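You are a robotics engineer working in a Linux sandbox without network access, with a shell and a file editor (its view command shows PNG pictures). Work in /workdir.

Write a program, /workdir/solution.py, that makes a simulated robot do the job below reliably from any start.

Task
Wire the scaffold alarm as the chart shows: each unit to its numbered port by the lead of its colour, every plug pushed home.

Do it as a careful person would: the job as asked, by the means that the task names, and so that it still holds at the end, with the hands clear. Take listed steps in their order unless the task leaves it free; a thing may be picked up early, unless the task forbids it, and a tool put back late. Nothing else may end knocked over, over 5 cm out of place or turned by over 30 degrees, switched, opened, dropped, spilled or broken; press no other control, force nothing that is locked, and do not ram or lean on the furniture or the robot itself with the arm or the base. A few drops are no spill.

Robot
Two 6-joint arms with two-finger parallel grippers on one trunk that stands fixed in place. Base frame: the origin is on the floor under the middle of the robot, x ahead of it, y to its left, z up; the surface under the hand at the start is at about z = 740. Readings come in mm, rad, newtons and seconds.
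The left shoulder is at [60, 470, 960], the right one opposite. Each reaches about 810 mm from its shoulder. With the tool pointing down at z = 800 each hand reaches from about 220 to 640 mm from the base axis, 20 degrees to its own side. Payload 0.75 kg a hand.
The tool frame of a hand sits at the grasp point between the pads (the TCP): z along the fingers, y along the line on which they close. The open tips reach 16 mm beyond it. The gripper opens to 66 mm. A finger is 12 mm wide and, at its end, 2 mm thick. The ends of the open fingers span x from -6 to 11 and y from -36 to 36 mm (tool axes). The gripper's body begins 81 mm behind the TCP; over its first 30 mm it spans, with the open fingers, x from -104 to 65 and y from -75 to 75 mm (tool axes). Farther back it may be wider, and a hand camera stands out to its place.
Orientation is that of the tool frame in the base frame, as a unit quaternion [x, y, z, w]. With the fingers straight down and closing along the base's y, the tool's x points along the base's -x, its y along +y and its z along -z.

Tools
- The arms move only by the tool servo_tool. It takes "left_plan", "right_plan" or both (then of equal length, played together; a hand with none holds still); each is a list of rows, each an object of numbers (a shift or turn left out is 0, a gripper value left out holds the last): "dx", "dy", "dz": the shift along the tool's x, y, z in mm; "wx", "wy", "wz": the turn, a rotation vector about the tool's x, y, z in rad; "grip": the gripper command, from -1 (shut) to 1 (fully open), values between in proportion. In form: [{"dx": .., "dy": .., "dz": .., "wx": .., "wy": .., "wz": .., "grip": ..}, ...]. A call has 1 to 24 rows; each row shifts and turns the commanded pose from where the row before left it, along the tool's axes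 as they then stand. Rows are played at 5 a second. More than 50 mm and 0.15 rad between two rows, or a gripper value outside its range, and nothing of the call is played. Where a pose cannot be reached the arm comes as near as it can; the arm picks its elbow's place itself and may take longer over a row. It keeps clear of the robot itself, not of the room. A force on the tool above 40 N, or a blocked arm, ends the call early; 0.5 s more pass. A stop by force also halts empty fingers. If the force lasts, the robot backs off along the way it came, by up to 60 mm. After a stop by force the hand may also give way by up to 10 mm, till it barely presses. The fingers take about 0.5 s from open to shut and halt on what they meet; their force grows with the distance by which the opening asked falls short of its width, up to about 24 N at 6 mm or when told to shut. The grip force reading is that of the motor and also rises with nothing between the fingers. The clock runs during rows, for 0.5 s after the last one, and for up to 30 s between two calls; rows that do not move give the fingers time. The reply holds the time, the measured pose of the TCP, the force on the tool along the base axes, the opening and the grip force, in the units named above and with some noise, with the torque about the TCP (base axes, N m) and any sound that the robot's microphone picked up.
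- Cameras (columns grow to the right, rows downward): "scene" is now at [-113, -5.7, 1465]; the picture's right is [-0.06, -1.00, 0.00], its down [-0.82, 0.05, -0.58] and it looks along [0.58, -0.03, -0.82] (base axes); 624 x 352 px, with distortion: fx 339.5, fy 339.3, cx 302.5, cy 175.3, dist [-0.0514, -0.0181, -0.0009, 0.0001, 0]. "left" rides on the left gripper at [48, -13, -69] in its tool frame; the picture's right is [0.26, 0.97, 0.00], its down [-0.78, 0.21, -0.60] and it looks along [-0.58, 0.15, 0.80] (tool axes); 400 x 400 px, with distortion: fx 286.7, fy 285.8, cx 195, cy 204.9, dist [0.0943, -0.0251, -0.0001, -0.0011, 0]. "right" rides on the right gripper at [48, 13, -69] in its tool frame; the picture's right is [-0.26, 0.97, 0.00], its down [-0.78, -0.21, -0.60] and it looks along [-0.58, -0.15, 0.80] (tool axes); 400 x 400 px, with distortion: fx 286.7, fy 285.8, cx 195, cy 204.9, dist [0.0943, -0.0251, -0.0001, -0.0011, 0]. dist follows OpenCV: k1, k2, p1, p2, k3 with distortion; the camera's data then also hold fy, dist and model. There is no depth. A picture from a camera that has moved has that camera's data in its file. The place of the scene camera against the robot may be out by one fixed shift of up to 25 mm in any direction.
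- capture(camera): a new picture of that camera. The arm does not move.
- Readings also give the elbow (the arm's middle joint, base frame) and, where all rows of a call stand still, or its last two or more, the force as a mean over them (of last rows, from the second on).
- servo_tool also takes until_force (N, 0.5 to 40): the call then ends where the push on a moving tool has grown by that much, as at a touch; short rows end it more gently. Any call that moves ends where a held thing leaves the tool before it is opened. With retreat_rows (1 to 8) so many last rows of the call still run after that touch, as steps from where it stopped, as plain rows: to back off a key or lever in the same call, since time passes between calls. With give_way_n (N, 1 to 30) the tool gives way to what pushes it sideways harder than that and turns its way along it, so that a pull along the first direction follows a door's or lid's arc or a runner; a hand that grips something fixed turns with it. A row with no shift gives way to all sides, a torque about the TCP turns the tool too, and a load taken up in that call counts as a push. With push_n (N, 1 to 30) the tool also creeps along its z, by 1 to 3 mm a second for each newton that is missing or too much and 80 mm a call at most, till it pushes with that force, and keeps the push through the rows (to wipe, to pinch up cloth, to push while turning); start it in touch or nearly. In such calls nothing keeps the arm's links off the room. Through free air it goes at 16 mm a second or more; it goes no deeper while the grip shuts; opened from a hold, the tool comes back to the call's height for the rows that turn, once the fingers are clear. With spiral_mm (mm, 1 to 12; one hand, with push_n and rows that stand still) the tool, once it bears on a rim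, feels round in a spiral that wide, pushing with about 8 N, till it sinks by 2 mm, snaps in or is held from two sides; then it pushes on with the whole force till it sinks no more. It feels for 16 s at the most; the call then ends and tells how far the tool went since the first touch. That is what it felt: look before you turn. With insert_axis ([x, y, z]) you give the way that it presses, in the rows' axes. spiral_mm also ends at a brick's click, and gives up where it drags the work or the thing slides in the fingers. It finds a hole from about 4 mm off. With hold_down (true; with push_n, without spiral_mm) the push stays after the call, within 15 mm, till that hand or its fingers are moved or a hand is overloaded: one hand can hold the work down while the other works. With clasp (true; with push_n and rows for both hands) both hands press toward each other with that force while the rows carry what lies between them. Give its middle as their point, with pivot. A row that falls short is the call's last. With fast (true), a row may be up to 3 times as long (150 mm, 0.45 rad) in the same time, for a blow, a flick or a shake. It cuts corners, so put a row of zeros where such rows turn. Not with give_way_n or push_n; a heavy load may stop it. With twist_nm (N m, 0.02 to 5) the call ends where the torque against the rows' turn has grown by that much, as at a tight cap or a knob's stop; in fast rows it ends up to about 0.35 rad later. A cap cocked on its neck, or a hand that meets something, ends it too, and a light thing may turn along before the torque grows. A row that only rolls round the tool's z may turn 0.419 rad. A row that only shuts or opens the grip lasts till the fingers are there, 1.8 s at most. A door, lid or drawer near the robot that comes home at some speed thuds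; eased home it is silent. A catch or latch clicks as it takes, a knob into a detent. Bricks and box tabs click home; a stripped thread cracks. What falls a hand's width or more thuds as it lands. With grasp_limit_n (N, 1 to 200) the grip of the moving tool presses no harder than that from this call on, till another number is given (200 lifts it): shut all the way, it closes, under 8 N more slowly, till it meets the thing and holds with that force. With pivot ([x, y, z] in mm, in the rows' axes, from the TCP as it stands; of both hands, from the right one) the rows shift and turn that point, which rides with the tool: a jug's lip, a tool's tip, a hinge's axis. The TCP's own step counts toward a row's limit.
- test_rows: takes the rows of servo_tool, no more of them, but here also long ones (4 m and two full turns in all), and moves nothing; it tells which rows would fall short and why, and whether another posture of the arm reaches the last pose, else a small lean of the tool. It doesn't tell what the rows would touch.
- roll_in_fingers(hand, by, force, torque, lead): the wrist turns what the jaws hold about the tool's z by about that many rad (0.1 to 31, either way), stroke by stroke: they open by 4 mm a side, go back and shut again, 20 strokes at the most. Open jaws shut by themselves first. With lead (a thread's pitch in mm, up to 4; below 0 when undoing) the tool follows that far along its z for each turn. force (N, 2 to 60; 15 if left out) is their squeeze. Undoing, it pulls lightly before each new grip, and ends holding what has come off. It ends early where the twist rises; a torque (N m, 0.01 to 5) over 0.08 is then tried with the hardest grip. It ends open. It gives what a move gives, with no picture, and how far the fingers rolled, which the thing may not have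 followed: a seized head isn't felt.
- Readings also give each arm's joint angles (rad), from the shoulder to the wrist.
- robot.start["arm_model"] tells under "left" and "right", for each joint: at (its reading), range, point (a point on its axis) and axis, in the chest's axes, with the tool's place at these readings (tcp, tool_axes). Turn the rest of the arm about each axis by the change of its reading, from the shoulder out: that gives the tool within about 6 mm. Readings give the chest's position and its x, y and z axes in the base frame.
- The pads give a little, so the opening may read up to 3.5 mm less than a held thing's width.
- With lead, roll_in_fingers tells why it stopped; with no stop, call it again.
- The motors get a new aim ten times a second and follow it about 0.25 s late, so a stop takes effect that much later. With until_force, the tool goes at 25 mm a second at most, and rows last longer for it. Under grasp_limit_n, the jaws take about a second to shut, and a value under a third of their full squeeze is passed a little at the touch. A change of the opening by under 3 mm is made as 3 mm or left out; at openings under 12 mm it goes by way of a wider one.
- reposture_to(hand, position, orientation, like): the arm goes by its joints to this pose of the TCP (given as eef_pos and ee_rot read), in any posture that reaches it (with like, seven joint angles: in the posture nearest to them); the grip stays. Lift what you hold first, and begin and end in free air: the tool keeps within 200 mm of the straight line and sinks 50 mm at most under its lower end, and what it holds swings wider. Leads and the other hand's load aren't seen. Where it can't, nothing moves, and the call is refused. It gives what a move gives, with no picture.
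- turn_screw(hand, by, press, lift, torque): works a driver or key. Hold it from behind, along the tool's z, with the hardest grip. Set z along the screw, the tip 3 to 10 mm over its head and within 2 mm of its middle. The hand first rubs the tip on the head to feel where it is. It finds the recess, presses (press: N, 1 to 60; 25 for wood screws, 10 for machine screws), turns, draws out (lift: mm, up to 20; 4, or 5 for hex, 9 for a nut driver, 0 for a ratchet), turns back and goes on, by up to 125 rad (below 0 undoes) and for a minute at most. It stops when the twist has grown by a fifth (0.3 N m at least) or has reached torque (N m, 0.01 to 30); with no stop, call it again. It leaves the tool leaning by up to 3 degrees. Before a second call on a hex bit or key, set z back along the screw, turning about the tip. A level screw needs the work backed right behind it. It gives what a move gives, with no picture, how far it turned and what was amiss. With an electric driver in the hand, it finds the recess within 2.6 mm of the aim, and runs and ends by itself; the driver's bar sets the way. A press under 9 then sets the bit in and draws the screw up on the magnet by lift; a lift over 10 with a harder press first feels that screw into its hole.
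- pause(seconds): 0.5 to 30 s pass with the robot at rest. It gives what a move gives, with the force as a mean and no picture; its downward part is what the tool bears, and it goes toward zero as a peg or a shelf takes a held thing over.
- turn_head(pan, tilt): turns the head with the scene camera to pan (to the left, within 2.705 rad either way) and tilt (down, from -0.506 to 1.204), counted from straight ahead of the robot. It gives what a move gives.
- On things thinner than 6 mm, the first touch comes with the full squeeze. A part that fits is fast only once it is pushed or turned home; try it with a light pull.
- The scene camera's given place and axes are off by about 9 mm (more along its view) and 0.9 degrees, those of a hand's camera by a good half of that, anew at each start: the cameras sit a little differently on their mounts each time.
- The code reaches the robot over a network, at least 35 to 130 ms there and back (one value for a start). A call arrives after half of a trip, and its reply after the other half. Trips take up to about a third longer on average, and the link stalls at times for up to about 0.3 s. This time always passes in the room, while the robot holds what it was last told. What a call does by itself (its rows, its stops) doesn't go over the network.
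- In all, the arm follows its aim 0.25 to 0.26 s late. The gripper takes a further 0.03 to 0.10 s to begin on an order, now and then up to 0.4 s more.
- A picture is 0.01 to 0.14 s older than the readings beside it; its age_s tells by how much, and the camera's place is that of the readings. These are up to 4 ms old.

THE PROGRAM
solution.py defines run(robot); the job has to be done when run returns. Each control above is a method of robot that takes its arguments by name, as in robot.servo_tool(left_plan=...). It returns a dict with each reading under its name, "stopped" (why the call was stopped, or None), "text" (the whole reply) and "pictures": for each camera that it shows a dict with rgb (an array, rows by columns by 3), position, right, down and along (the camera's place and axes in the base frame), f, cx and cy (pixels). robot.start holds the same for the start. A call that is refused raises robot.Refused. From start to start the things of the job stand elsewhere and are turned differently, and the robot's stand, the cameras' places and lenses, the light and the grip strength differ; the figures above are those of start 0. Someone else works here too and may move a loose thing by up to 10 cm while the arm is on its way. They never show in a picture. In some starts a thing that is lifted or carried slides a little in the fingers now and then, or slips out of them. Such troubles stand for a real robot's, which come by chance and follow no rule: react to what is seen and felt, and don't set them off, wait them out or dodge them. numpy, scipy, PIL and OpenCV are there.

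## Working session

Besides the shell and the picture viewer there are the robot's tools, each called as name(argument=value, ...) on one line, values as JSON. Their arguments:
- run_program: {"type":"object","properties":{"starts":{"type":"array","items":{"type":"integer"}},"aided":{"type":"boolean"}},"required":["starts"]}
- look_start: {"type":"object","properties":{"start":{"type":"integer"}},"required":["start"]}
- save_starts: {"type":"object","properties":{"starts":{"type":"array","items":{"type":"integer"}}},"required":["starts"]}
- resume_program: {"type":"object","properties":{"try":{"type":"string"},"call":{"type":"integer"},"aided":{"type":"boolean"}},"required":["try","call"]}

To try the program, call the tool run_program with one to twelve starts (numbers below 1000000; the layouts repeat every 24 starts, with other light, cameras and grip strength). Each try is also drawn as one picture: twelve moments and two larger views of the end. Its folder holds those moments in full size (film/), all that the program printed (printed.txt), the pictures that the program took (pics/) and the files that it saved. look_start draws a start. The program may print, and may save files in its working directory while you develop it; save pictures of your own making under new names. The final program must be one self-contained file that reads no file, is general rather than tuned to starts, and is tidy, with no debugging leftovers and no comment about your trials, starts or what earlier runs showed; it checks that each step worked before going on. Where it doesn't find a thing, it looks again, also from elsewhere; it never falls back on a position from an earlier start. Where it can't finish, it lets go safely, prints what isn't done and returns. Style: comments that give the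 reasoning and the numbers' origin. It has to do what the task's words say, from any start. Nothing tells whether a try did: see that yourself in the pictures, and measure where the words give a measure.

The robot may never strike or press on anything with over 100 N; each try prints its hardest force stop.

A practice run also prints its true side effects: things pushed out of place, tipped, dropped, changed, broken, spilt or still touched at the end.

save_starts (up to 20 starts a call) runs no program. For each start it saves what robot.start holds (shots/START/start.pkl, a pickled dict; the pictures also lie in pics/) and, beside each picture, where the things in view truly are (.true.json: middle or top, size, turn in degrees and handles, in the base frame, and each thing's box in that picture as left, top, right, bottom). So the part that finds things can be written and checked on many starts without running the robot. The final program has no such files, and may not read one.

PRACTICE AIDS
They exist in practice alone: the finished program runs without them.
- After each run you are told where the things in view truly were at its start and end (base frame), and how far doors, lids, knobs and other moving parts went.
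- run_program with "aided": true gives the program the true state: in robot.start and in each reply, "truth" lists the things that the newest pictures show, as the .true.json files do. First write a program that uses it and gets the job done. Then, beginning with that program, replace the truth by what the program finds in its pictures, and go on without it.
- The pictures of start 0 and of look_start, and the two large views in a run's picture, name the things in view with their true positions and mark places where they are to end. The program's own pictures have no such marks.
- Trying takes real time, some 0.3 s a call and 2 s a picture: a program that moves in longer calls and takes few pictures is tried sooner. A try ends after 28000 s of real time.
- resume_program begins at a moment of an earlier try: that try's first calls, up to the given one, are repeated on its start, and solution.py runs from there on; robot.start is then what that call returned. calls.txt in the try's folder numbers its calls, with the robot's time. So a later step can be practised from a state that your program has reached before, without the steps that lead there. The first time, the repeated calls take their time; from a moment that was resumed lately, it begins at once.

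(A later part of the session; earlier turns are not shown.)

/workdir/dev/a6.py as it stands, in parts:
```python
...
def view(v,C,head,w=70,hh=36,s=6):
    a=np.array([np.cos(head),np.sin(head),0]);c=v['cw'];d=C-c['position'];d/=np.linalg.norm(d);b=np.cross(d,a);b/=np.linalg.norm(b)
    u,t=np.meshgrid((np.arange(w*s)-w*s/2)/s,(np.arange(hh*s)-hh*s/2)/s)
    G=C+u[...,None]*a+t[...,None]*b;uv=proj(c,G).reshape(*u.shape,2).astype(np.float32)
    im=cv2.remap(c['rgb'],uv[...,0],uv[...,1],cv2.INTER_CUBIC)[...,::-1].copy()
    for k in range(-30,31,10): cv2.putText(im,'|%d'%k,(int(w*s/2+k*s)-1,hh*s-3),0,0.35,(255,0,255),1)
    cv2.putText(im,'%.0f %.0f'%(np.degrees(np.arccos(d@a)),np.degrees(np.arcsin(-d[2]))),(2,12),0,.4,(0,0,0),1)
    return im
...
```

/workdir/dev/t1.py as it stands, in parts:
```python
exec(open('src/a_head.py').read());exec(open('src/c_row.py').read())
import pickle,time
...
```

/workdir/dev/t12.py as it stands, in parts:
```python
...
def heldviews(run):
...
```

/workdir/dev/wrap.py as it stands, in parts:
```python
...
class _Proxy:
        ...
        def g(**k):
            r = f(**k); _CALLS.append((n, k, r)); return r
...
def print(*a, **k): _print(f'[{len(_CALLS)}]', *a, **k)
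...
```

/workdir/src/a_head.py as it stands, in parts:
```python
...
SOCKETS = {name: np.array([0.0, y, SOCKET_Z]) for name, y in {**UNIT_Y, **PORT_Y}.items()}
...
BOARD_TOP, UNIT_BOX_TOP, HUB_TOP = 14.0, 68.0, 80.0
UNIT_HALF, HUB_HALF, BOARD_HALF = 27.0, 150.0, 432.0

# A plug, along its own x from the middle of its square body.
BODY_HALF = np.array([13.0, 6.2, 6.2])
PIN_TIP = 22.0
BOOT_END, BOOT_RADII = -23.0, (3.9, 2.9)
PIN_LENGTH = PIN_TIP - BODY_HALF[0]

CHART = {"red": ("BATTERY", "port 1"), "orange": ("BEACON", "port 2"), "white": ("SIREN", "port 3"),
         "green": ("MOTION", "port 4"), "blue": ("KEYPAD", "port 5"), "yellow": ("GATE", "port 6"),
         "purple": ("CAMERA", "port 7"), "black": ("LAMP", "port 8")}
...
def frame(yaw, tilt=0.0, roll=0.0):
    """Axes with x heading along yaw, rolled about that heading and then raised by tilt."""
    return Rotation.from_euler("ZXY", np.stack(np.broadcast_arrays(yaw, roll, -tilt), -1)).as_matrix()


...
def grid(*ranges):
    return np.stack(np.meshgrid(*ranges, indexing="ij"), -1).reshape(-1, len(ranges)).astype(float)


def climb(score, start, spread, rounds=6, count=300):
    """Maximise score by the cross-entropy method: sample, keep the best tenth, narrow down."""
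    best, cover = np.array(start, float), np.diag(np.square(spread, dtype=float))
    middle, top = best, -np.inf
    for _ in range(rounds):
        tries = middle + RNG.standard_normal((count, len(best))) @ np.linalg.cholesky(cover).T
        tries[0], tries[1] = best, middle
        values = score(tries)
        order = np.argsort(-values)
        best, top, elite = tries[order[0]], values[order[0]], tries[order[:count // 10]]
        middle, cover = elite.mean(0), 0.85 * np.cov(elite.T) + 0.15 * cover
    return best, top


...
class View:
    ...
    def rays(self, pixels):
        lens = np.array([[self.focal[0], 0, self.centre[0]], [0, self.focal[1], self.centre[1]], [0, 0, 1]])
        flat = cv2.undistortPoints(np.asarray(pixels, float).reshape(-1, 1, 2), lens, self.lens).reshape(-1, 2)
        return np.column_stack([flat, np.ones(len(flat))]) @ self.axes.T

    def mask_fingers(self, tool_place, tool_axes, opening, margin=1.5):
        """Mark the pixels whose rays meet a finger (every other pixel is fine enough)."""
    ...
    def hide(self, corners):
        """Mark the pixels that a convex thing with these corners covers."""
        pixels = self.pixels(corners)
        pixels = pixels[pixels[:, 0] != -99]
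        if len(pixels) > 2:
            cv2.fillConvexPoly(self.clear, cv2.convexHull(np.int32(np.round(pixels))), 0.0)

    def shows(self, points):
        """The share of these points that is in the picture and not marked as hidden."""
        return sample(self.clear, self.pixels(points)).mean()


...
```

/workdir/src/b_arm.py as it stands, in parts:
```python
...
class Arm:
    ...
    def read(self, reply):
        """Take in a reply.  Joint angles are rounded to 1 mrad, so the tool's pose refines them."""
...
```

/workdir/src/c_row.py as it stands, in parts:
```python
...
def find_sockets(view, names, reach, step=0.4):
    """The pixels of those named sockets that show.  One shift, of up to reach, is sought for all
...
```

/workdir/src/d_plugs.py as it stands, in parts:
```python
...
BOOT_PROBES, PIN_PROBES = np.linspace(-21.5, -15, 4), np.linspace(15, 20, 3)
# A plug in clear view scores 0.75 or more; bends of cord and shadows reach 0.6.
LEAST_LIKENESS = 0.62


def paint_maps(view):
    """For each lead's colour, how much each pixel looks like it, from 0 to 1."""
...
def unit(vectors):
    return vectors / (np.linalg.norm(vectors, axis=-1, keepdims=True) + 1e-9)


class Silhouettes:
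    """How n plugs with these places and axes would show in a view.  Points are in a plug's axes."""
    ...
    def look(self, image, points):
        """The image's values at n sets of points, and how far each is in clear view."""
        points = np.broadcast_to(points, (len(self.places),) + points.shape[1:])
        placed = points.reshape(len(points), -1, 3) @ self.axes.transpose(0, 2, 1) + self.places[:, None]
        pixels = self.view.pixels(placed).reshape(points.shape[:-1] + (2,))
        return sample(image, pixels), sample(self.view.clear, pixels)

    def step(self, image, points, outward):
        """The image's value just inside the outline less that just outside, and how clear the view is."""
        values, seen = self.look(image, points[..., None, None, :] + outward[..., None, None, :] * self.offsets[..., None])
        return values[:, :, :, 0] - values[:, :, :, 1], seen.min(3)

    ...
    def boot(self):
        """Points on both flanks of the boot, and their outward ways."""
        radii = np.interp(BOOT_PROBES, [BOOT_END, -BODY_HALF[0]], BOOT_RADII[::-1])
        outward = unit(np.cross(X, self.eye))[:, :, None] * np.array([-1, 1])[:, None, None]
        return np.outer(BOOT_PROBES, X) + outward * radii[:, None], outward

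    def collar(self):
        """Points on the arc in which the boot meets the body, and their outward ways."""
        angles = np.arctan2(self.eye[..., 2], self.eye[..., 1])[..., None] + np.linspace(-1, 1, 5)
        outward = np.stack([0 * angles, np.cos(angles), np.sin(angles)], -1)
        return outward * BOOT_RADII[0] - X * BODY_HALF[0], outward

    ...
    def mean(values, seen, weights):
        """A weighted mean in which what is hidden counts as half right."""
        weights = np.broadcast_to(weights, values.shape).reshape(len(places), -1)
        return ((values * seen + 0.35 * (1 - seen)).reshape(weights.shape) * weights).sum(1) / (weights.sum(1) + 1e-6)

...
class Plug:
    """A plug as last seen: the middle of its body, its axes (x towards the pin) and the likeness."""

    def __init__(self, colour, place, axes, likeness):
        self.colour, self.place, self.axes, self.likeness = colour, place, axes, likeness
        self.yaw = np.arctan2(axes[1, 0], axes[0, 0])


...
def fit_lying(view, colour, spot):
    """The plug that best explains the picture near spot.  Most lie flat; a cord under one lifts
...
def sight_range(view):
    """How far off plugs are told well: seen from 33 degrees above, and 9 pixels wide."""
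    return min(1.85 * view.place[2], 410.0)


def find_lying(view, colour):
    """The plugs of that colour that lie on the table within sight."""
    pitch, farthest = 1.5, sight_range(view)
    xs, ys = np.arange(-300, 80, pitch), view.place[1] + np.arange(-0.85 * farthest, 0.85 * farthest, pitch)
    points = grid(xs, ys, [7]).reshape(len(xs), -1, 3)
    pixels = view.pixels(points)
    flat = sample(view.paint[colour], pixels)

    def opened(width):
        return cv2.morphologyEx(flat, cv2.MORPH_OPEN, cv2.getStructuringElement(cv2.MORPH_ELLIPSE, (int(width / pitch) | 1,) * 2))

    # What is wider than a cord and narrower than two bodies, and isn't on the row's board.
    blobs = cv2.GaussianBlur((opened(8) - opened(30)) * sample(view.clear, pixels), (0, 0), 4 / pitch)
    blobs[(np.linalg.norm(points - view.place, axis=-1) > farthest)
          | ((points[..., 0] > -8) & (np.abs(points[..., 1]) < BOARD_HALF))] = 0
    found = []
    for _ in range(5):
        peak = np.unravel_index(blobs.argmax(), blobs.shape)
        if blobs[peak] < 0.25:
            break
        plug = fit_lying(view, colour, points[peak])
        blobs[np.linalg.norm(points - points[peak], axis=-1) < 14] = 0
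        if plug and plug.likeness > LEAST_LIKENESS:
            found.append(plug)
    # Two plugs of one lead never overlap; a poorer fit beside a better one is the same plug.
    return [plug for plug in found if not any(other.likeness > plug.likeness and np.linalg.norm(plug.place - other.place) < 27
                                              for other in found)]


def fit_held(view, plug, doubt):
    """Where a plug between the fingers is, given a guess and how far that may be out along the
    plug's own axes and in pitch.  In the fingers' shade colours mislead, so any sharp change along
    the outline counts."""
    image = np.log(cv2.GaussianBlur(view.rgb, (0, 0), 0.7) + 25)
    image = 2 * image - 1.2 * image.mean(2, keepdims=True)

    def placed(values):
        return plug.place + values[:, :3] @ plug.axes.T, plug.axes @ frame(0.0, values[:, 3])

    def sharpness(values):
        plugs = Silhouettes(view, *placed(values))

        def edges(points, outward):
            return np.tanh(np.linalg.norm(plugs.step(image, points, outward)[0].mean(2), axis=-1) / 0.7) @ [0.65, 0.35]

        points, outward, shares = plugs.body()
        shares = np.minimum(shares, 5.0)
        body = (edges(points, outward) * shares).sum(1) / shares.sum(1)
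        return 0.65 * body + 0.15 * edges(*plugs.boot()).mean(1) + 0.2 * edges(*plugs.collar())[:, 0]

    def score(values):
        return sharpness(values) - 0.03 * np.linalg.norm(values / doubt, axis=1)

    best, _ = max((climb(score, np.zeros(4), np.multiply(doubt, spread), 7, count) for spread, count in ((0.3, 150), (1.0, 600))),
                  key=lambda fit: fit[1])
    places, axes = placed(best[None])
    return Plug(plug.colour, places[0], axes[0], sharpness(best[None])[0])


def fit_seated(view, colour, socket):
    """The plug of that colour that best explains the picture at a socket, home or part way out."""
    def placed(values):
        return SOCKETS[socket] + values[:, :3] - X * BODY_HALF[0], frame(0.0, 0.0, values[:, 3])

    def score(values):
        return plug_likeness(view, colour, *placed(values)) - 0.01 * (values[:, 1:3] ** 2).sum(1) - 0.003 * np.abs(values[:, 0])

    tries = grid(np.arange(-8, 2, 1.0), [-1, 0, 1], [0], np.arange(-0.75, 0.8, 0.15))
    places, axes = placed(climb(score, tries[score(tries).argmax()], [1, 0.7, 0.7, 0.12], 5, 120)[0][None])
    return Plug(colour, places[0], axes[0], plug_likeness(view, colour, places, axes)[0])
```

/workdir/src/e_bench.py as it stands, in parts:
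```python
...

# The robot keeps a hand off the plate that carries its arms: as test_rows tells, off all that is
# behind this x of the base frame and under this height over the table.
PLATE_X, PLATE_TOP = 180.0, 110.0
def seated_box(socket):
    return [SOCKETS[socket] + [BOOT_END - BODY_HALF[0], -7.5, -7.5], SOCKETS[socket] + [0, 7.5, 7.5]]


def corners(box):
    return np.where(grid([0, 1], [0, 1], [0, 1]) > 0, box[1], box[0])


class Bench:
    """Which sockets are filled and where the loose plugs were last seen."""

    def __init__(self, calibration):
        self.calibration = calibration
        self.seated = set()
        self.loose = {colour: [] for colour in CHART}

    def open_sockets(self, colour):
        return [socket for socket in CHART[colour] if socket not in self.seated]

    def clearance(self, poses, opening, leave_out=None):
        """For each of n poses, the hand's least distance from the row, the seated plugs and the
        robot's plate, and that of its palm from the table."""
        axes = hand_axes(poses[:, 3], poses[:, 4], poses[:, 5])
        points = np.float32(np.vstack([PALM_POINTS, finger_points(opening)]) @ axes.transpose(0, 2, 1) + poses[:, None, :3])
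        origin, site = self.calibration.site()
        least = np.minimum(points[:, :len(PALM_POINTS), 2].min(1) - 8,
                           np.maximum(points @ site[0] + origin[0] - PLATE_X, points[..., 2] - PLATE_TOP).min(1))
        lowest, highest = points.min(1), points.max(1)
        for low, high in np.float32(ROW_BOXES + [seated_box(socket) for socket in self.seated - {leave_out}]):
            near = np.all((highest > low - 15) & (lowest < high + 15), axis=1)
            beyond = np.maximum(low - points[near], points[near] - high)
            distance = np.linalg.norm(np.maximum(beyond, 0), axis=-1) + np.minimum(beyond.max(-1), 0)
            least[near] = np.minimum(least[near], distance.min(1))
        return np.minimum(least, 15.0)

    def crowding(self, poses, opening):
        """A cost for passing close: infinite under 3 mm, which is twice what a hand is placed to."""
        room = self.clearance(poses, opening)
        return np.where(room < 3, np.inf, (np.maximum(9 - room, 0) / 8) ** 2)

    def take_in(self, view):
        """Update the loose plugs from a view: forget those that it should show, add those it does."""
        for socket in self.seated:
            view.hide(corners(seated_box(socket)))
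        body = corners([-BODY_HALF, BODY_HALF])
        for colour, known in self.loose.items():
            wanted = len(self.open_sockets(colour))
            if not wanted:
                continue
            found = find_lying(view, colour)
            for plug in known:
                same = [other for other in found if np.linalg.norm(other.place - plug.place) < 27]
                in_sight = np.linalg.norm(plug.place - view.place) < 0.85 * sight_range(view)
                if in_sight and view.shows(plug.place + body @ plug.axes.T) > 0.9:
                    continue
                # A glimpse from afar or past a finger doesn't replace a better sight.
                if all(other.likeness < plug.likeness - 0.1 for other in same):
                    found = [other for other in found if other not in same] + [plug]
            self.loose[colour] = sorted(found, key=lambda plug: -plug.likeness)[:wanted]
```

```bash
cd /workdir && cp src/g_job.py dev/g_job_v1.py && python3 - <<'E'
s=open('src/e_bench.py').read()
a=s.index('class Bench:');b=s.index('    def clearance(')
s=s[:a]+'''class Bench:
    """Which sockets are filled and where the loose plugs were last seen."""

    def __init__(self, calibration):
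        self.calibration = calibration
        self.seated = set()
        self.loose = {colour: [] for colour in CHART}
        # For each lead, a guess at the plug that was lost last.
        self.traces = {}
        # What looked like a plug, but was none to the fingers.
        self.phantoms = []

    def open_sockets(self, colour):
        return [socket for socket in CHART[colour] if socket not in self.seated]

    def missing(self, colour):
        return len(self.open_sockets(colour)) - len(self.loose[colour])

    def lose(self, plug):
        self.loose[plug.colour] = [other for other in self.loose[plug.colour] if other is not plug]
        self.traces[plug.colour] = plug

    def trace(self, colour):
        """A guess at a missing plug: as it was lost, else a lead's length behind its twin, else before its unit."""
        if colour in self.traces:
            return self.traces[colour]
        for twin in self.loose[colour]:
            return Plug(colour, twin.place - LEAD_LENGTH * twin.axes[:, 0], frame(twin.yaw + np.pi))
        return Plug(colour, SOCKETS[CHART[colour][0]] - 130 * X, frame(0.0))

    def tow(self, colour, end):
        """One plug of a lead has been taken to end, which drags the other along the row till the cord is slack."""
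        for twin in self.loose[colour]:
            self.lose(twin)
            slack = np.sqrt(max(TETHER ** 2 - (twin.place[0] - end[0]) ** 2, 0))
            twin.place[1] = np.clip(twin.place[1], end[1] - slack, end[1] + slack)

'''+s[b:]
a=s.index('    def take_in(')
s=s[:a]+'''    def take_in(self, view, least):
        """Update the loose plugs from a view: add those that it shows, forget those that it should."""
        for socket in self.seated:
            view.hide(corners(seated_box(socket)))
        for colour in CHART:
            wanted = len(self.open_sockets(colour))
            found = find_lying(view, colour, least) if wanted else []
            for plug in self.loose[colour]:
                same = [other for other in found if overlap(plug, other)]
                if np.linalg.norm(plug.place - view.place) < 0.85 * sight_range(view) and view.shows(plug.corners()) > 0.9:
                    # Less will do to confirm a plug than to find one.
                    again = None if same else fit_lying(view, colour, plug.place)
                    if again and again.likeness > FAINT_LIKENESS:
                        found.append(again)
                    elif not same:
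                        self.lose(plug)
                elif all(other.likeness < plug.likeness - 0.1 for other in same):
                    # A glimpse from afar or past a finger doesn't replace a better sight.
                    found = [other for other in found if other not in same] + [plug]
            found = [plug for plug in found if not any(overlap(plug, other) for other in self.phantoms)]
            self.loose[colour] = sorted(found, key=lambda plug: -plug.likeness)[:wanted]
'''
s=s.replace('''# The robot keeps a hand off the plate that carries its arms: as test_rows tells, off all that is
# behind this x of the base frame and under this height over the table.''','''# The robot keeps a hand off the plate that carries its arms: off all that is behind this x of the
# base frame and under this height over the table.''')
open('src/e_bench.py','w').write(s)

s=open('src/a_head.py').read()
s=s.replace('''PIN_LENGTH = PIN_TIP - BODY_HALF[0]
''','''PIN_LENGTH = PIN_TIP - BODY_HALF[0]
# From plug to plug of a lead laid out, and how far apart its cord lets them be without pulling.
LEAD_LENGTH, TETHER = 360.0, 300.0
''')
s=s.replace('''UNIT_HALF, HUB_HALF, BOARD_HALF = 27.0, 150.0, 432.0
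''','''UNIT_HALF, HUB_HALF, BOARD_HALF = 27.0, 150.0, 432.0
TABLE_EDGE = -260.0
''')
s=s.replace('''def climb(''','''def corners(box):
    """The corners of a box that is given by its lowest and its highest one."""
    return np.where(grid([0, 1], [0, 1], [0, 1]) > 0, box[1], box[0])


def climb(''')
open('src/a_head.py','w').write(s)
s=open('src/e_bench.py').read()
s=s.replace('''def corners(box):
    return np.where(grid([0, 1], [0, 1], [0, 1]) > 0, box[1], box[0])


''','')
open('src/e_bench.py','w').write(s)

s=open('src/d_plugs.py').read()
s=s.replace('''# A plug in clear view scores 0.75 or more; bends of cord and shadows reach 0.6.
LEAST_LIKENESS = 0.62
''','''# A plug in clear view scores 0.75 or more, one under a cord or in shade 0.5 or more; a bend of cord
# can reach 0.6.
CLEAR_LIKENESS, FAINT_LIKENESS = 0.62, 0.48
''')
s=s.replace('''    def __init__(self, colour, place, axes, likeness):
        self.colour, self.place, self.axes, self.likeness = colour, place, axes, likeness
        self.yaw = np.arctan2(axes[1, 0], axes[0, 0])
''','''    def __init__(self, colour, place, axes, likeness=0.0):
        self.colour, self.place, self.axes, self.likeness = colour, place, axes, likeness
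        self.yaw = np.arctan2(axes[1, 0], axes[0, 0])

    def corners(self):
        return self.place + corners([-BODY_HALF, BODY_HALF]) @ self.axes.T

    def pin(self):
        return self.place + PIN_TIP * self.axes[:, 0]

    def on(self, place, axes):
        """This plug, given in the axes of a tool that has this place and these axes."""
        return Plug(self.colour, place + axes @ self.place, axes @ self.axes, self.likeness)

    def within(self, place, axes):
        """The reverse of on."""
        return self.on(-place @ axes, axes.T)


def overlap(plug, other):
    """Whether two sightings are of one plug: its middle may be mistaken by a body's length."""
    return plug.colour == other.colour and np.linalg.norm(plug.place - other.place) < 2 * BODY_HALF[0] + 1
''')
s=s.replace('def find_lying(view, colour):','def find_lying(view, colour, least):')
s=s.replace("np.arange(-300, 80, pitch)","np.arange(TABLE_EDGE - 40, 80, pitch)")
s=s.replace("    blobs[(np.linalg.norm(points - view.place, axis=-1) > farthest)\n","    blobs[(np.linalg.norm(points - view.place, axis=-1) > farthest) | (points[..., 0] < TABLE_EDGE)\n")
s=s.replace("if plug and plug.likeness > LEAST_LIKENESS:","if plug and plug.likeness > least and plug.place[0] > TABLE_EDGE + 2:")
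s=s.replace('''    # Two plugs of one lead never overlap; a poorer fit beside a better one is the same plug.
    return [plug for plug in found if not any(other.likeness > plug.likeness and np.linalg.norm(plug.place - other.place) < 27
                                              for other in found)]''','''    return [plug for plug in found if not any(other.likeness > plug.likeness and overlap(plug, other) for other in found)]''')
s=s.replace("# What is wider than a cord and narrower than two bodies, and isn't on the row's board.","# What is wider than a cord and narrower than two bodies, and lies on the table.")
open('src/d_plugs.py','w').write(s)
E
cat > dev/t21.py <<'E'
__name__='x'
exec(open('dev/t12.py').read())
H=heldviews('011');rng=np.random.default_rng(1);doubt=np.array([2.5,1,1.2,0.07])
first={}
for v in H:
    c,col,sock,p,a,dz=v.held
    if v.meta['call']>c+1 and c not in first: first[c]=v
E_=[];t=time.time()
for c,v in first.items():
    c,col,sock,p,a,dz=v.held;P,R=v.meta['tool'];v.mask_fingers(P,R,v.meta['opening'],0);v.paint=paint_maps(v)
    a=a/np.linalg.norm(a);A=np.column_stack([a,Y,np.cross(a,Y)]);g=Plug(col,P+R@p+dz*Z,R@A)
    f=fit_held(v,g,doubt);s=''
    for k in range(4):
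        d=rng.uniform(-1,1,4)*[7,0,4,0.3];g2=Plug(col,g.place+g.axes@d[:3],g.axes@frame(0.,d[3]))
        f2=fit_held(v,g2,doubt);e=(f2.pin()-f.pin())@g.axes;E_.append(np.r_[e,np.degrees(np.arcsin(f2.axes[:,0]@f.axes[:,2]))]);s+=f' |{E_[-1].round(1)} {f2.likeness:.2f}'
    sk=find_sockets(v,[sock],4);off=None
    if sk: r=v.rays(sk[sock])[0];off=(v.place-r*v.place[0]/r[0]-SOCKETS[sock])[1:].round(1)
    print(col,sock,'pin',((f.pin()-g.pin())@g.axes).round(1),round(np.degrees(np.arcsin(f.axes[:,0]@g.axes[:,2]))),round(f.likeness,2),'sock',off,s)
E_=np.abs(E_);print(np.median(E_,0),np.percentile(E_,80,axis=0),time.time()-t)
E
python3 dev/t21.py
```

```text
purple port 7 pin [-0.7  0.4 -1.3] -1 0.71 sock None  |[ 1.9 -0.5 -0.7  2.6] 0.70 |[-1.4  0.4  0.6 -1.5] 0.69 |[-0.2  0.1  0.1 -0.2] 0.71 |[ 0.5 -0.1 -0.7 -0.3] 0.72
purple CAMERA pin [ 0.1  1.1 -1.1] -1 0.67 sock None  |[ 0.1  0.  -0.5 -0.9] 0.67 |[ 2.7 -1.1  7.1 16.7] 0.50 |[ 0.3 -0.  -0.3 -0.4] 0.67 |[ 0.1 -0.  -0.7 -1.3] 0.66
black port 8 pin [ 1.5  0.6 -2.2] 2 0.49 sock None  |[-6.7  0.1  7.1 14.7] 0.45 |[-3.4  0.6 -0.7 -9.6] 0.42 |[-2.  -0.2 -0.4 -5.9] 0.44 |[ 0.2 -0.3  0.6  4. ] 0.51
black LAMP pin [ 2.3  0.8 -2.9] 1 0.58 sock None  |[-8.2  0.2  7.7 11.6] 0.50 |[-1.9 -0.3 -1.8 -6.8] 0.51 |[-1.   0.3  7.6  3. ] 0.45 |[-3.4  0.4 10.9 13. ] 0.52
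yellow port 6 pin [-1.   0.6 -1.4] 0 0.85 sock None  |[ 2.9 -0.8 -0.9  2.7] 0.86 |[ 2.7 -0.7 -1.7  0.8] 0.86 |[  2.5  -1.   -5.8 -19.7] 0.57 |[-0.2 -0.1  7.7 13.2] 0.71
yellow GATE pin [-0.8  1.2 -1. ] 0 0.84 sock None  |[-0.6  0.2  0.  -1.1] 0.83 |[  0.6  -0.5  -5.3 -20.8] 0.61 |[-0.9  0.2  0.1 -1.3] 0.83 |[ 0.6 -0.2 -1.  -0.7] 0.84
green port 4 pin [ 2.  -0.9 -1.4] -1 0.67 sock None  |[-4.4  0.   5.4 12.3] 0.49 |[-0.6 -0.1  0.5 -0.2] 0.66 |[ 0.5  0.1 -0.4  0. ] 0.68 |[ 1.3  0.2 -1.1  0.2] 0.68
green MOTION pin [-0.2  0.6 -2.6] -1 0.72 sock None  |[-2.1  0.7  0.6 -2.5] 0.69 |[-0.7  0.2  0.2 -0.8] 0.71 |[-0.8  0.2  0.1 -1.1] 0.71 |[ 0.8 -0.2 -1.  -0.5] 0.73
orange port 2 pin [ 0.7 -0.8 -0.9] -1 0.79 sock None  |[ 0.5  0.1 -0.2  0.6] 0.80 |[ 0.6  0.1 -0.   1. ] 0.79 |[-0.4 -0.1  0.3 -0.1] 0.79 |[ -4.8  -0.5  -8.2 -16.3] 0.68
orange port 2 pin [-1.  -0.5 -2.6] -7 0.79 sock None  |[ 0.9  0.2 -0.4  1.8] 0.72 |[-2.1 -0.5  0.9 -2.1] 0.80 |[ 0.2  0.5  2.8 12.6] 0.62 |[-0.5  0.4  2.9 10.7] 0.63
orange port 2 pin [-0.2 -0.6 -2.4] -6 0.77 sock None  |[-0.5 -0.1  0.3 -0.4] 0.77 |[-0.4  0.2  3.  11.6] 0.59 |[-1.9 -0.4  0.7 -1.9] 0.77 |[ 0.8  0.1 -0.5  0.5] 0.76
blue port 5 pin [ 1.  -1.1 -0.9] -1 0.76 sock None  |[-2.8 -0.6  1.1 -2.2] 0.73 |[ 2.1  0.4 -0.7  2.1] 0.75 |[-2.7 -0.6  1.  -2.3] 0.73 |[0.1 0.  0.1 0.4] 0.75
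blue KEYPAD pin [-1.  -0.6 -0.6] 0 0.76 sock None  |[ 1.6  0.3 -1.5 -0. ] 0.76 |[ 1.   0.1 -2.3 -2.6] 0.73 |[-0.5 -0.1  0.6  0.4] 0.76 |[ 0.3  0.  -0.6 -0.7] 0.76
white port 3 pin [ 0.2 -1.2  0.7] 0 0.6 sock None  |[ 5.2  1.5  2.9 14. ] 0.50 |[0.3 0.1 0.3 1. ] 0.60 |[-1.5 -0.3  1.1 -0.4] 0.61 |[-0.9  0.1 -5.4 -8.5] 0.59
white SIREN pin [ 0.9 -1.  -0.1] -1 0.69 sock None  |[ -4.1  -0.3  -9.  -17. ] 0.62 |[-0. -0.  0.  0.] 0.69 |[-2.7 -0.6  1.7 -0.3] 0.69 |[  0.8   0.   -4.9 -20.7] 0.47
red port 1 pin [ 1.2 -0.9 -1.7] -2 0.78 sock None  |[ 1.   0.1 -0.6  0.4] 0.79 |[-3.4 -0.4 -4.  -9.2] 0.68 |[ 0.4  0.1 -0.6 -0.6] 0.78 |[ 1.1  0.2 -0.8  0.3] 0.79
red BATTERY pin [ 0.3 -0.9 -0.1] 1 0.83 sock None  |[-0.  -0.  -0.1 -0. ] 0.83 |[-2.5 -0.3 -5.1 -9.7] 0.71 |[ 3.1  0.5 -0.7  4. ] 0.79 |[ 1.4  0.2 -1.2  0.1] 0.82
[0.95 0.22 0.74 1.65] [ 2.72  0.5   4.54 11.21] 21.28956127166748
```

```bash
cd /workdir && python3 - <<'E'
s=open('src/d_plugs.py').read()
a=s.index('def fit_held(');b=s.index('def fit_seated(')
s=s[:a]+'''def fit_held(view, plug):
    """Where a plug between the fingers is, given a guess.  In the fingers' shade colours are only a
    rough guide, so any sharp change along the outline counts too."""
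    image = np.log(cv2.GaussianBlur(view.rgb, (0, 0), 0.7) + 25)
    image = 2 * image - 1.2 * image.mean(2, keepdims=True)
    # How far a guess is usually out, along the plug's own axes and in pitch; a slip adds much more.
    doubt = np.array([2.5, 1.0, 1.2, 0.07])

    def placed(values):
        return plug.place + values[:, :3] @ plug.axes.T, plug.axes @ frame(0.0, values[:, 3])

    def likeness(values):
        plugs = Silhouettes(view, *placed(values))

        def edges(points, outward):
            return np.tanh(np.linalg.norm(plugs.step(image, points, outward)[0].mean(2), axis=-1) / 0.7) @ [0.65, 0.35]

        points, outward, shares = plugs.body()
        shares = np.minimum(shares, 5.0)
        body = (edges(points, outward) * shares).sum(1) / shares.sum(1)
        top = plugs.look(view.paint[plug.colour], grid([-10, -3, 4, 10], [-2, 2], [BODY_HALF[2]])[None])[0].mean(1)
        return 0.65 * body + 0.15 * edges(*plugs.boot()).mean(1) + 0.2 * edges(*plugs.collar())[:, 0] + CW * top

    def score(values):
        return likeness(values) - PW * np.log1p(((values / doubt) ** 2).sum(1))

    slips = grid(np.arange(-10.5, 11, 1.5), [-1, 0, 1], np.arange(-7, 7.5, 1.0), np.arange(-0.42, 0.45, 0.07))
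    starts = slips[np.argsort(-np.concatenate([score(part) for part in np.array_split(slips, 8)]))[:2]]
    best, _ = max((climb(score, start, 0.5 * doubt, 6, 200) for start in (np.zeros(4), *starts)), key=lambda fit: fit[1])
    places, axes = placed(best[None])
    return Plug(plug.colour, places[0], axes[0], likeness(best[None])[0])


'''+s[b:]
open('src/d_plugs.py','w').write(s)
E
sed -i 's/,doubt)/)/g; s/^first={}/first={};CW,PW=map(float,sys.argv[1:3])/' dev/t21.py; (python3 dev/t21.py 0.0 0.045 > /tmp/a1 &  python3 dev/t21.py 0.15 0.045 > /tmp/a2; wait); cat /tmp/a1 /tmp/a2 | sed 's/sock None//'
```

```text
purple port 7 pin [-0.7  0.4 -1.2] -1 0.71   |[ 1.7 -0.4 -1.   1.5] 0.72 |[-2.3  0.7  1.  -2.3] 0.68 |[-0.4  0.1  0.2 -0.3] 0.71 |[ 0.3 -0.1 -0.7 -0.6] 0.72
purple CAMERA pin [ 0.   1.1 -1. ] -1 0.67   |[ 0.3  0.  -0.5 -0.5] 0.67 |[ 0.8 -0.1 -0.5  0.4] 0.67 |[ 0.4  0.  -0.5 -0.3] 0.67 |[-0.4  0.1 -0.1 -0.9] 0.67
black port 8 pin [-0.5  0.4 -2. ] -3 0.44   |[ 2.6 -0.2  0.3  9.7] 0.52 |[ 3.9 -0.3 -1.3  6.7] 0.53 |[ 3.7 -0.3 -1.1  6.6] 0.53 |[ 2.6 -0.2  0.2  8.8] 0.52
black LAMP pin [ 2.4  0.8 -3. ] 1 0.58   |[-8.3  0.3  7.6 11.3] 0.50 |[ 1.7 -0.4 -2.5 -1.5] 0.61 |[  7.5   0.5  -1.9 -21.4] 0.60 |[ 0.6 -0.2 -0.4  0.4] 0.60
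yellow port 6 pin [-1.1  0.7 -1.3] 0 0.85   |[ 3.1 -0.8 -0.9  3. ] 0.86 |[ 2.9 -0.8 -1.9  0.7] 0.86 |[ 2.1 -0.6 -1.6  0.1] 0.86 |[ 0.7 -0.1 -0.2  0.6] 0.86
yellow GATE pin [-0.8  1.2 -0.9] 0 0.84   |[-0.3  0.1 -0.1 -0.6] 0.84 |[-0.1  0.1 -0.1 -0.4] 0.84 |[-0.8  0.2  0.  -1.4] 0.83 |[ 0.6 -0.2 -1.2 -1. ] 0.84
green port 4 pin [ 1.8 -1.  -1.2] -1 0.67   |[ 1.   0.1 -0.5  0.6] 0.68 |[ 0.4  0.  -0.3  0.1] 0.67 |[ 0.8  0.1 -0.7  0. ] 0.68 |[ 1.5  0.2 -1.1  0.5] 0.68
green MOTION pin [-0.6  0.7 -2.4] -1 0.72   |[ 0.9 -0.2 -0.9 -0.2] 0.73 |[-0.2  0.1 -0.  -0.2] 0.71 |[ 0.8 -0.2 -0.6  0.3] 0.73 |[ 1.3 -0.3 -1.3 -0.1] 0.73
orange port 2 pin [ 0.6 -0.8 -0.7] -1 0.79   |[ 0.4  0.  -0.3  0.2] 0.80 |[ 0.6  0.  -0.3  0.6] 0.80 |[-0.3 -0.1  0.2 -0.4] 0.79 |[ 0.4  0.  -0.7 -0.6] 0.80
orange port 2 pin [-0.8 -0.5 -2.6] -6 0.78   |[-0.3 -0.1 -0.1 -0.7] 0.79 |[-2.3 -0.6  1.  -2.3] 0.80 |[-0.3 -0.1 -0.2 -0.8] 0.79 |[-0.7 -0.2  0.1 -1.1] 0.79
orange port 2 pin [-0.  -0.6 -2.3] -5 0.76   |[-0.5 -0.1  0.  -0.8] 0.77 |[-0.2 -0.1 -0.3 -0.9] 0.77 |[-2.1 -0.4  0.7 -2.2] 0.76 |[ 1.   0.2 -0.5  0.7] 0.75
blue port 5 pin [ 1.  -1.1 -0.8] -1 0.75   |[-1.3 -0.3  0.3 -1.5] 0.75 |[ 1.8  0.3 -0.8  1.3] 0.75 |[-2.1 -0.5  0.7 -2. ] 0.74 |[-0.1 -0.1  0.1  0.1] 0.75
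blue KEYPAD pin [-0.9 -0.6 -0.6] 0 0.76   |[ 1.7  0.3 -1.6 -0.1] 0.76 |[ 0.8  0.1 -1.3 -1.1] 0.76 |[-0.7 -0.2  0.7  0.1] 0.76 |[ 0.3 -0.  -0.6 -0.4] 0.76
white port 3 pin [ 0.4 -1.2  0.5] 0 0.6   |[ 5.2  1.5  2.9 14. ] 0.50 |[0.2 0.  0.4 1.2] 0.60 |[-1.6 -0.3  1.3 -0.3] 0.61 |[-0.3 -0.1  0.2 -0. ] 0.60
white SIREN pin [ 0.8 -1.  -0. ] -1 0.69   |[-2.1 -0.5  0.9 -0.9] 0.69 |[-0.4 -0.1  0.1 -0.3] 0.69 |[-2.  -0.5  1.2 -0.4] 0.69 |[-2.6 -0.6  1.1 -1.4] 0.69
red port 1 pin [ 1.  -0.9 -1.6] -2 0.77   |[ 1.2  0.1 -0.7  0.6] 0.79 |[ 1.   0.1 -0.9 -0.2] 0.78 |[ 1.   0.1 -0.8 -0. ] 0.79 |[ 1.2  0.2 -0.9  0.2] 0.79
red BATTERY pin [ 0.2 -0.9 -0.1] 1 0.83   |[ 0.1 -0.  -0.1  0.1] 0.83 |[ 0.  -0.  -0.2 -0.3] 0.83 |[ 2.   0.3 -0.7  2.1] 0.82 |[ 2.   0.3 -1.6  0.1] 0.81
[0.85 0.17 0.66 0.61] [2.07 0.37 1.16 1.49] 44.54939246177673
purple port 7 pin [-0.7  0.4 -1.2] -1 0.84   |[ 1.7 -0.4 -1.1  1.4] 0.85 |[-2.3  0.7  1.  -2.2] 0.80 |[-0.2  0.1  0.  -0.3] 0.84 |[ 0.3 -0.1 -0.7 -0.5] 0.84
purple CAMERA pin [ 0.   1.1 -1. ] -1 0.82   |[ 0.3 -0.  -0.5 -0.5] 0.82 |[ 0.8 -0.1 -0.4  0.5] 0.82 |[ 0.3  0.  -0.4 -0.4] 0.82 |[-0.3  0.1 -0.2 -0.8] 0.82
black port 8 pin [-0.5  0.4 -2. ] -3 0.59   |[ 2.6 -0.2  0.3  9.7] 0.67 |[ 3.8 -0.3 -1.3  6.7] 0.68 |[ 3.7 -0.3 -1.1  6.6] 0.68 |[ 2.6 -0.2  0.2  8.8] 0.67
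black LAMP pin [ 4.4  0.3 -5.5] 0 0.76   |[-10.3   0.7   9.9  11.8] 0.65 |[-0.3  0.1 -0.1 -0.8] 0.76 |[-0.7  0.2  0.4 -0.4] 0.76 |[-9.8  0.6  8.8 10.9] 0.66
yellow port 6 pin [-1.1  0.7 -1.3] 0 1.0   |[ 3.1 -0.8 -0.7  3.1] 1.01 |[ 2.9 -0.8 -1.8  0.7] 1.01 |[ 2.  -0.5 -1.5  0.1] 1.01 |[ 0.7 -0.1 -0.2  0.7] 1.01
yellow GATE pin [-0.7  1.1 -1.1] 0 0.99   |[-0.3  0.1 -0.  -0.6] 0.99 |[ 0.   0.1 -0.1 -0.2] 0.99 |[-0.7  0.2 -0.1 -1.3] 0.98 |[ 0.6 -0.2 -1.1 -0.8] 0.99
green port 4 pin [ 1.8 -1.  -1.2] -1 0.81   |[ 0.9  0.2 -0.5  0.6] 0.82 |[ 0.2 -0.  -0.1  0. ] 0.81 |[ 0.7  0.1 -0.7  0.1] 0.82 |[ 1.5  0.2 -1.1  0.4] 0.82
green MOTION pin [-0.6  0.7 -2.4] -1 0.86   |[ 0.8 -0.2 -0.8 -0.2] 0.87 |[-0.2  0.   0.1 -0.1] 0.86 |[ 0.9 -0.2 -0.6  0.4] 0.87 |[ 1.2 -0.3 -1.2 -0.2] 0.87
orange port 2 pin [ 0.6 -0.8 -0.8] -1 0.94   |[ 0.4  0.  -0.2  0.4] 0.94 |[ 0.5  0.  -0.2  0.6] 0.94 |[-0.4 -0.1  0.3 -0.3] 0.93 |[ 0.3  0.  -0.6 -0.6] 0.94
orange port 2 pin [-0.9 -0.5 -2.6] -6 0.91   |[-0.2 -0.1 -0.1 -0.6] 0.91 |[-2.1 -0.5  0.9 -2.2] 0.92 |[-0.2 -0.1 -0.1 -0.5] 0.91 |[-0.6 -0.2  0.1 -0.9] 0.92
orange port 2 pin [ 0.  -0.6 -2.4] -5 0.89   |[-0.7 -0.2  0.2 -0.9] 0.89 |[-0.2 -0.  -0.3 -1. ] 0.89 |[-2.1 -0.4  0.7 -2.3] 0.89 |[ 1.   0.2 -0.5  0.8] 0.88
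blue port 5 pin [ 1.  -1.1 -0.9] -1 0.89   |[-1.7 -0.4  0.6 -1.6] 0.88 |[ 2.1  0.3 -0.9  1.6] 0.89 |[-2.1 -0.5  0.8 -1.9] 0.88 |[ 0.2 -0.   0.1  0.3] 0.89
blue KEYPAD pin [-1.  -0.6 -0.5] 0 0.91   |[ 1.7  0.3 -1.7 -0.1] 0.91 |[ 0.7  0.1 -1.4 -1.2] 0.91 |[-0.8 -0.2  0.4 -0.3] 0.91 |[ 0.3 -0.  -0.6 -0.6] 0.91
white port 3 pin [ 0.4 -1.2  0.7] 1 0.65   |[ 4.   1.  -1.1  5.2] 0.60 |[0.2 0.1 0.4 1.3] 0.65 |[-0.8 -0.2  0.8  0.1] 0.66 |[ -5.4   0.1 -16.4 -27.8] 0.72
white SIREN pin [ 0.8 -1.   0.1] 0 0.7   |[ -3.5  -0.2  -9.5 -17.1] 0.65 |[-1.6 -0.4  0.7 -0.6] 0.70 |[-2.4 -0.5  1.3 -0.8] 0.71 |[-2.5 -0.6  1.1 -1.5] 0.71
red port 1 pin [ 1.  -0.9 -1.6] -2 0.9   |[ 1.3  0.2 -0.7  0.9] 0.91 |[ 1.   0.1 -0.8 -0.1] 0.91 |[ 1.   0.1 -0.7  0. ] 0.91 |[ 1.3  0.2 -1.   0.2] 0.91
red BATTERY pin [ 0.2 -0.9 -0.1] 1 0.97   |[ 0.2 -0.  -0.2 -0. ] 0.98 |[-0.  -0.1 -0.2 -0.5] 0.98 |[ 2.   0.3 -0.7  1.9] 0.96 |[ 2.   0.3 -1.7  0.1] 0.96
[0.85 0.16 0.63 0.63] [2.22 0.39 1.12 1.89] 44.31891942024231
```

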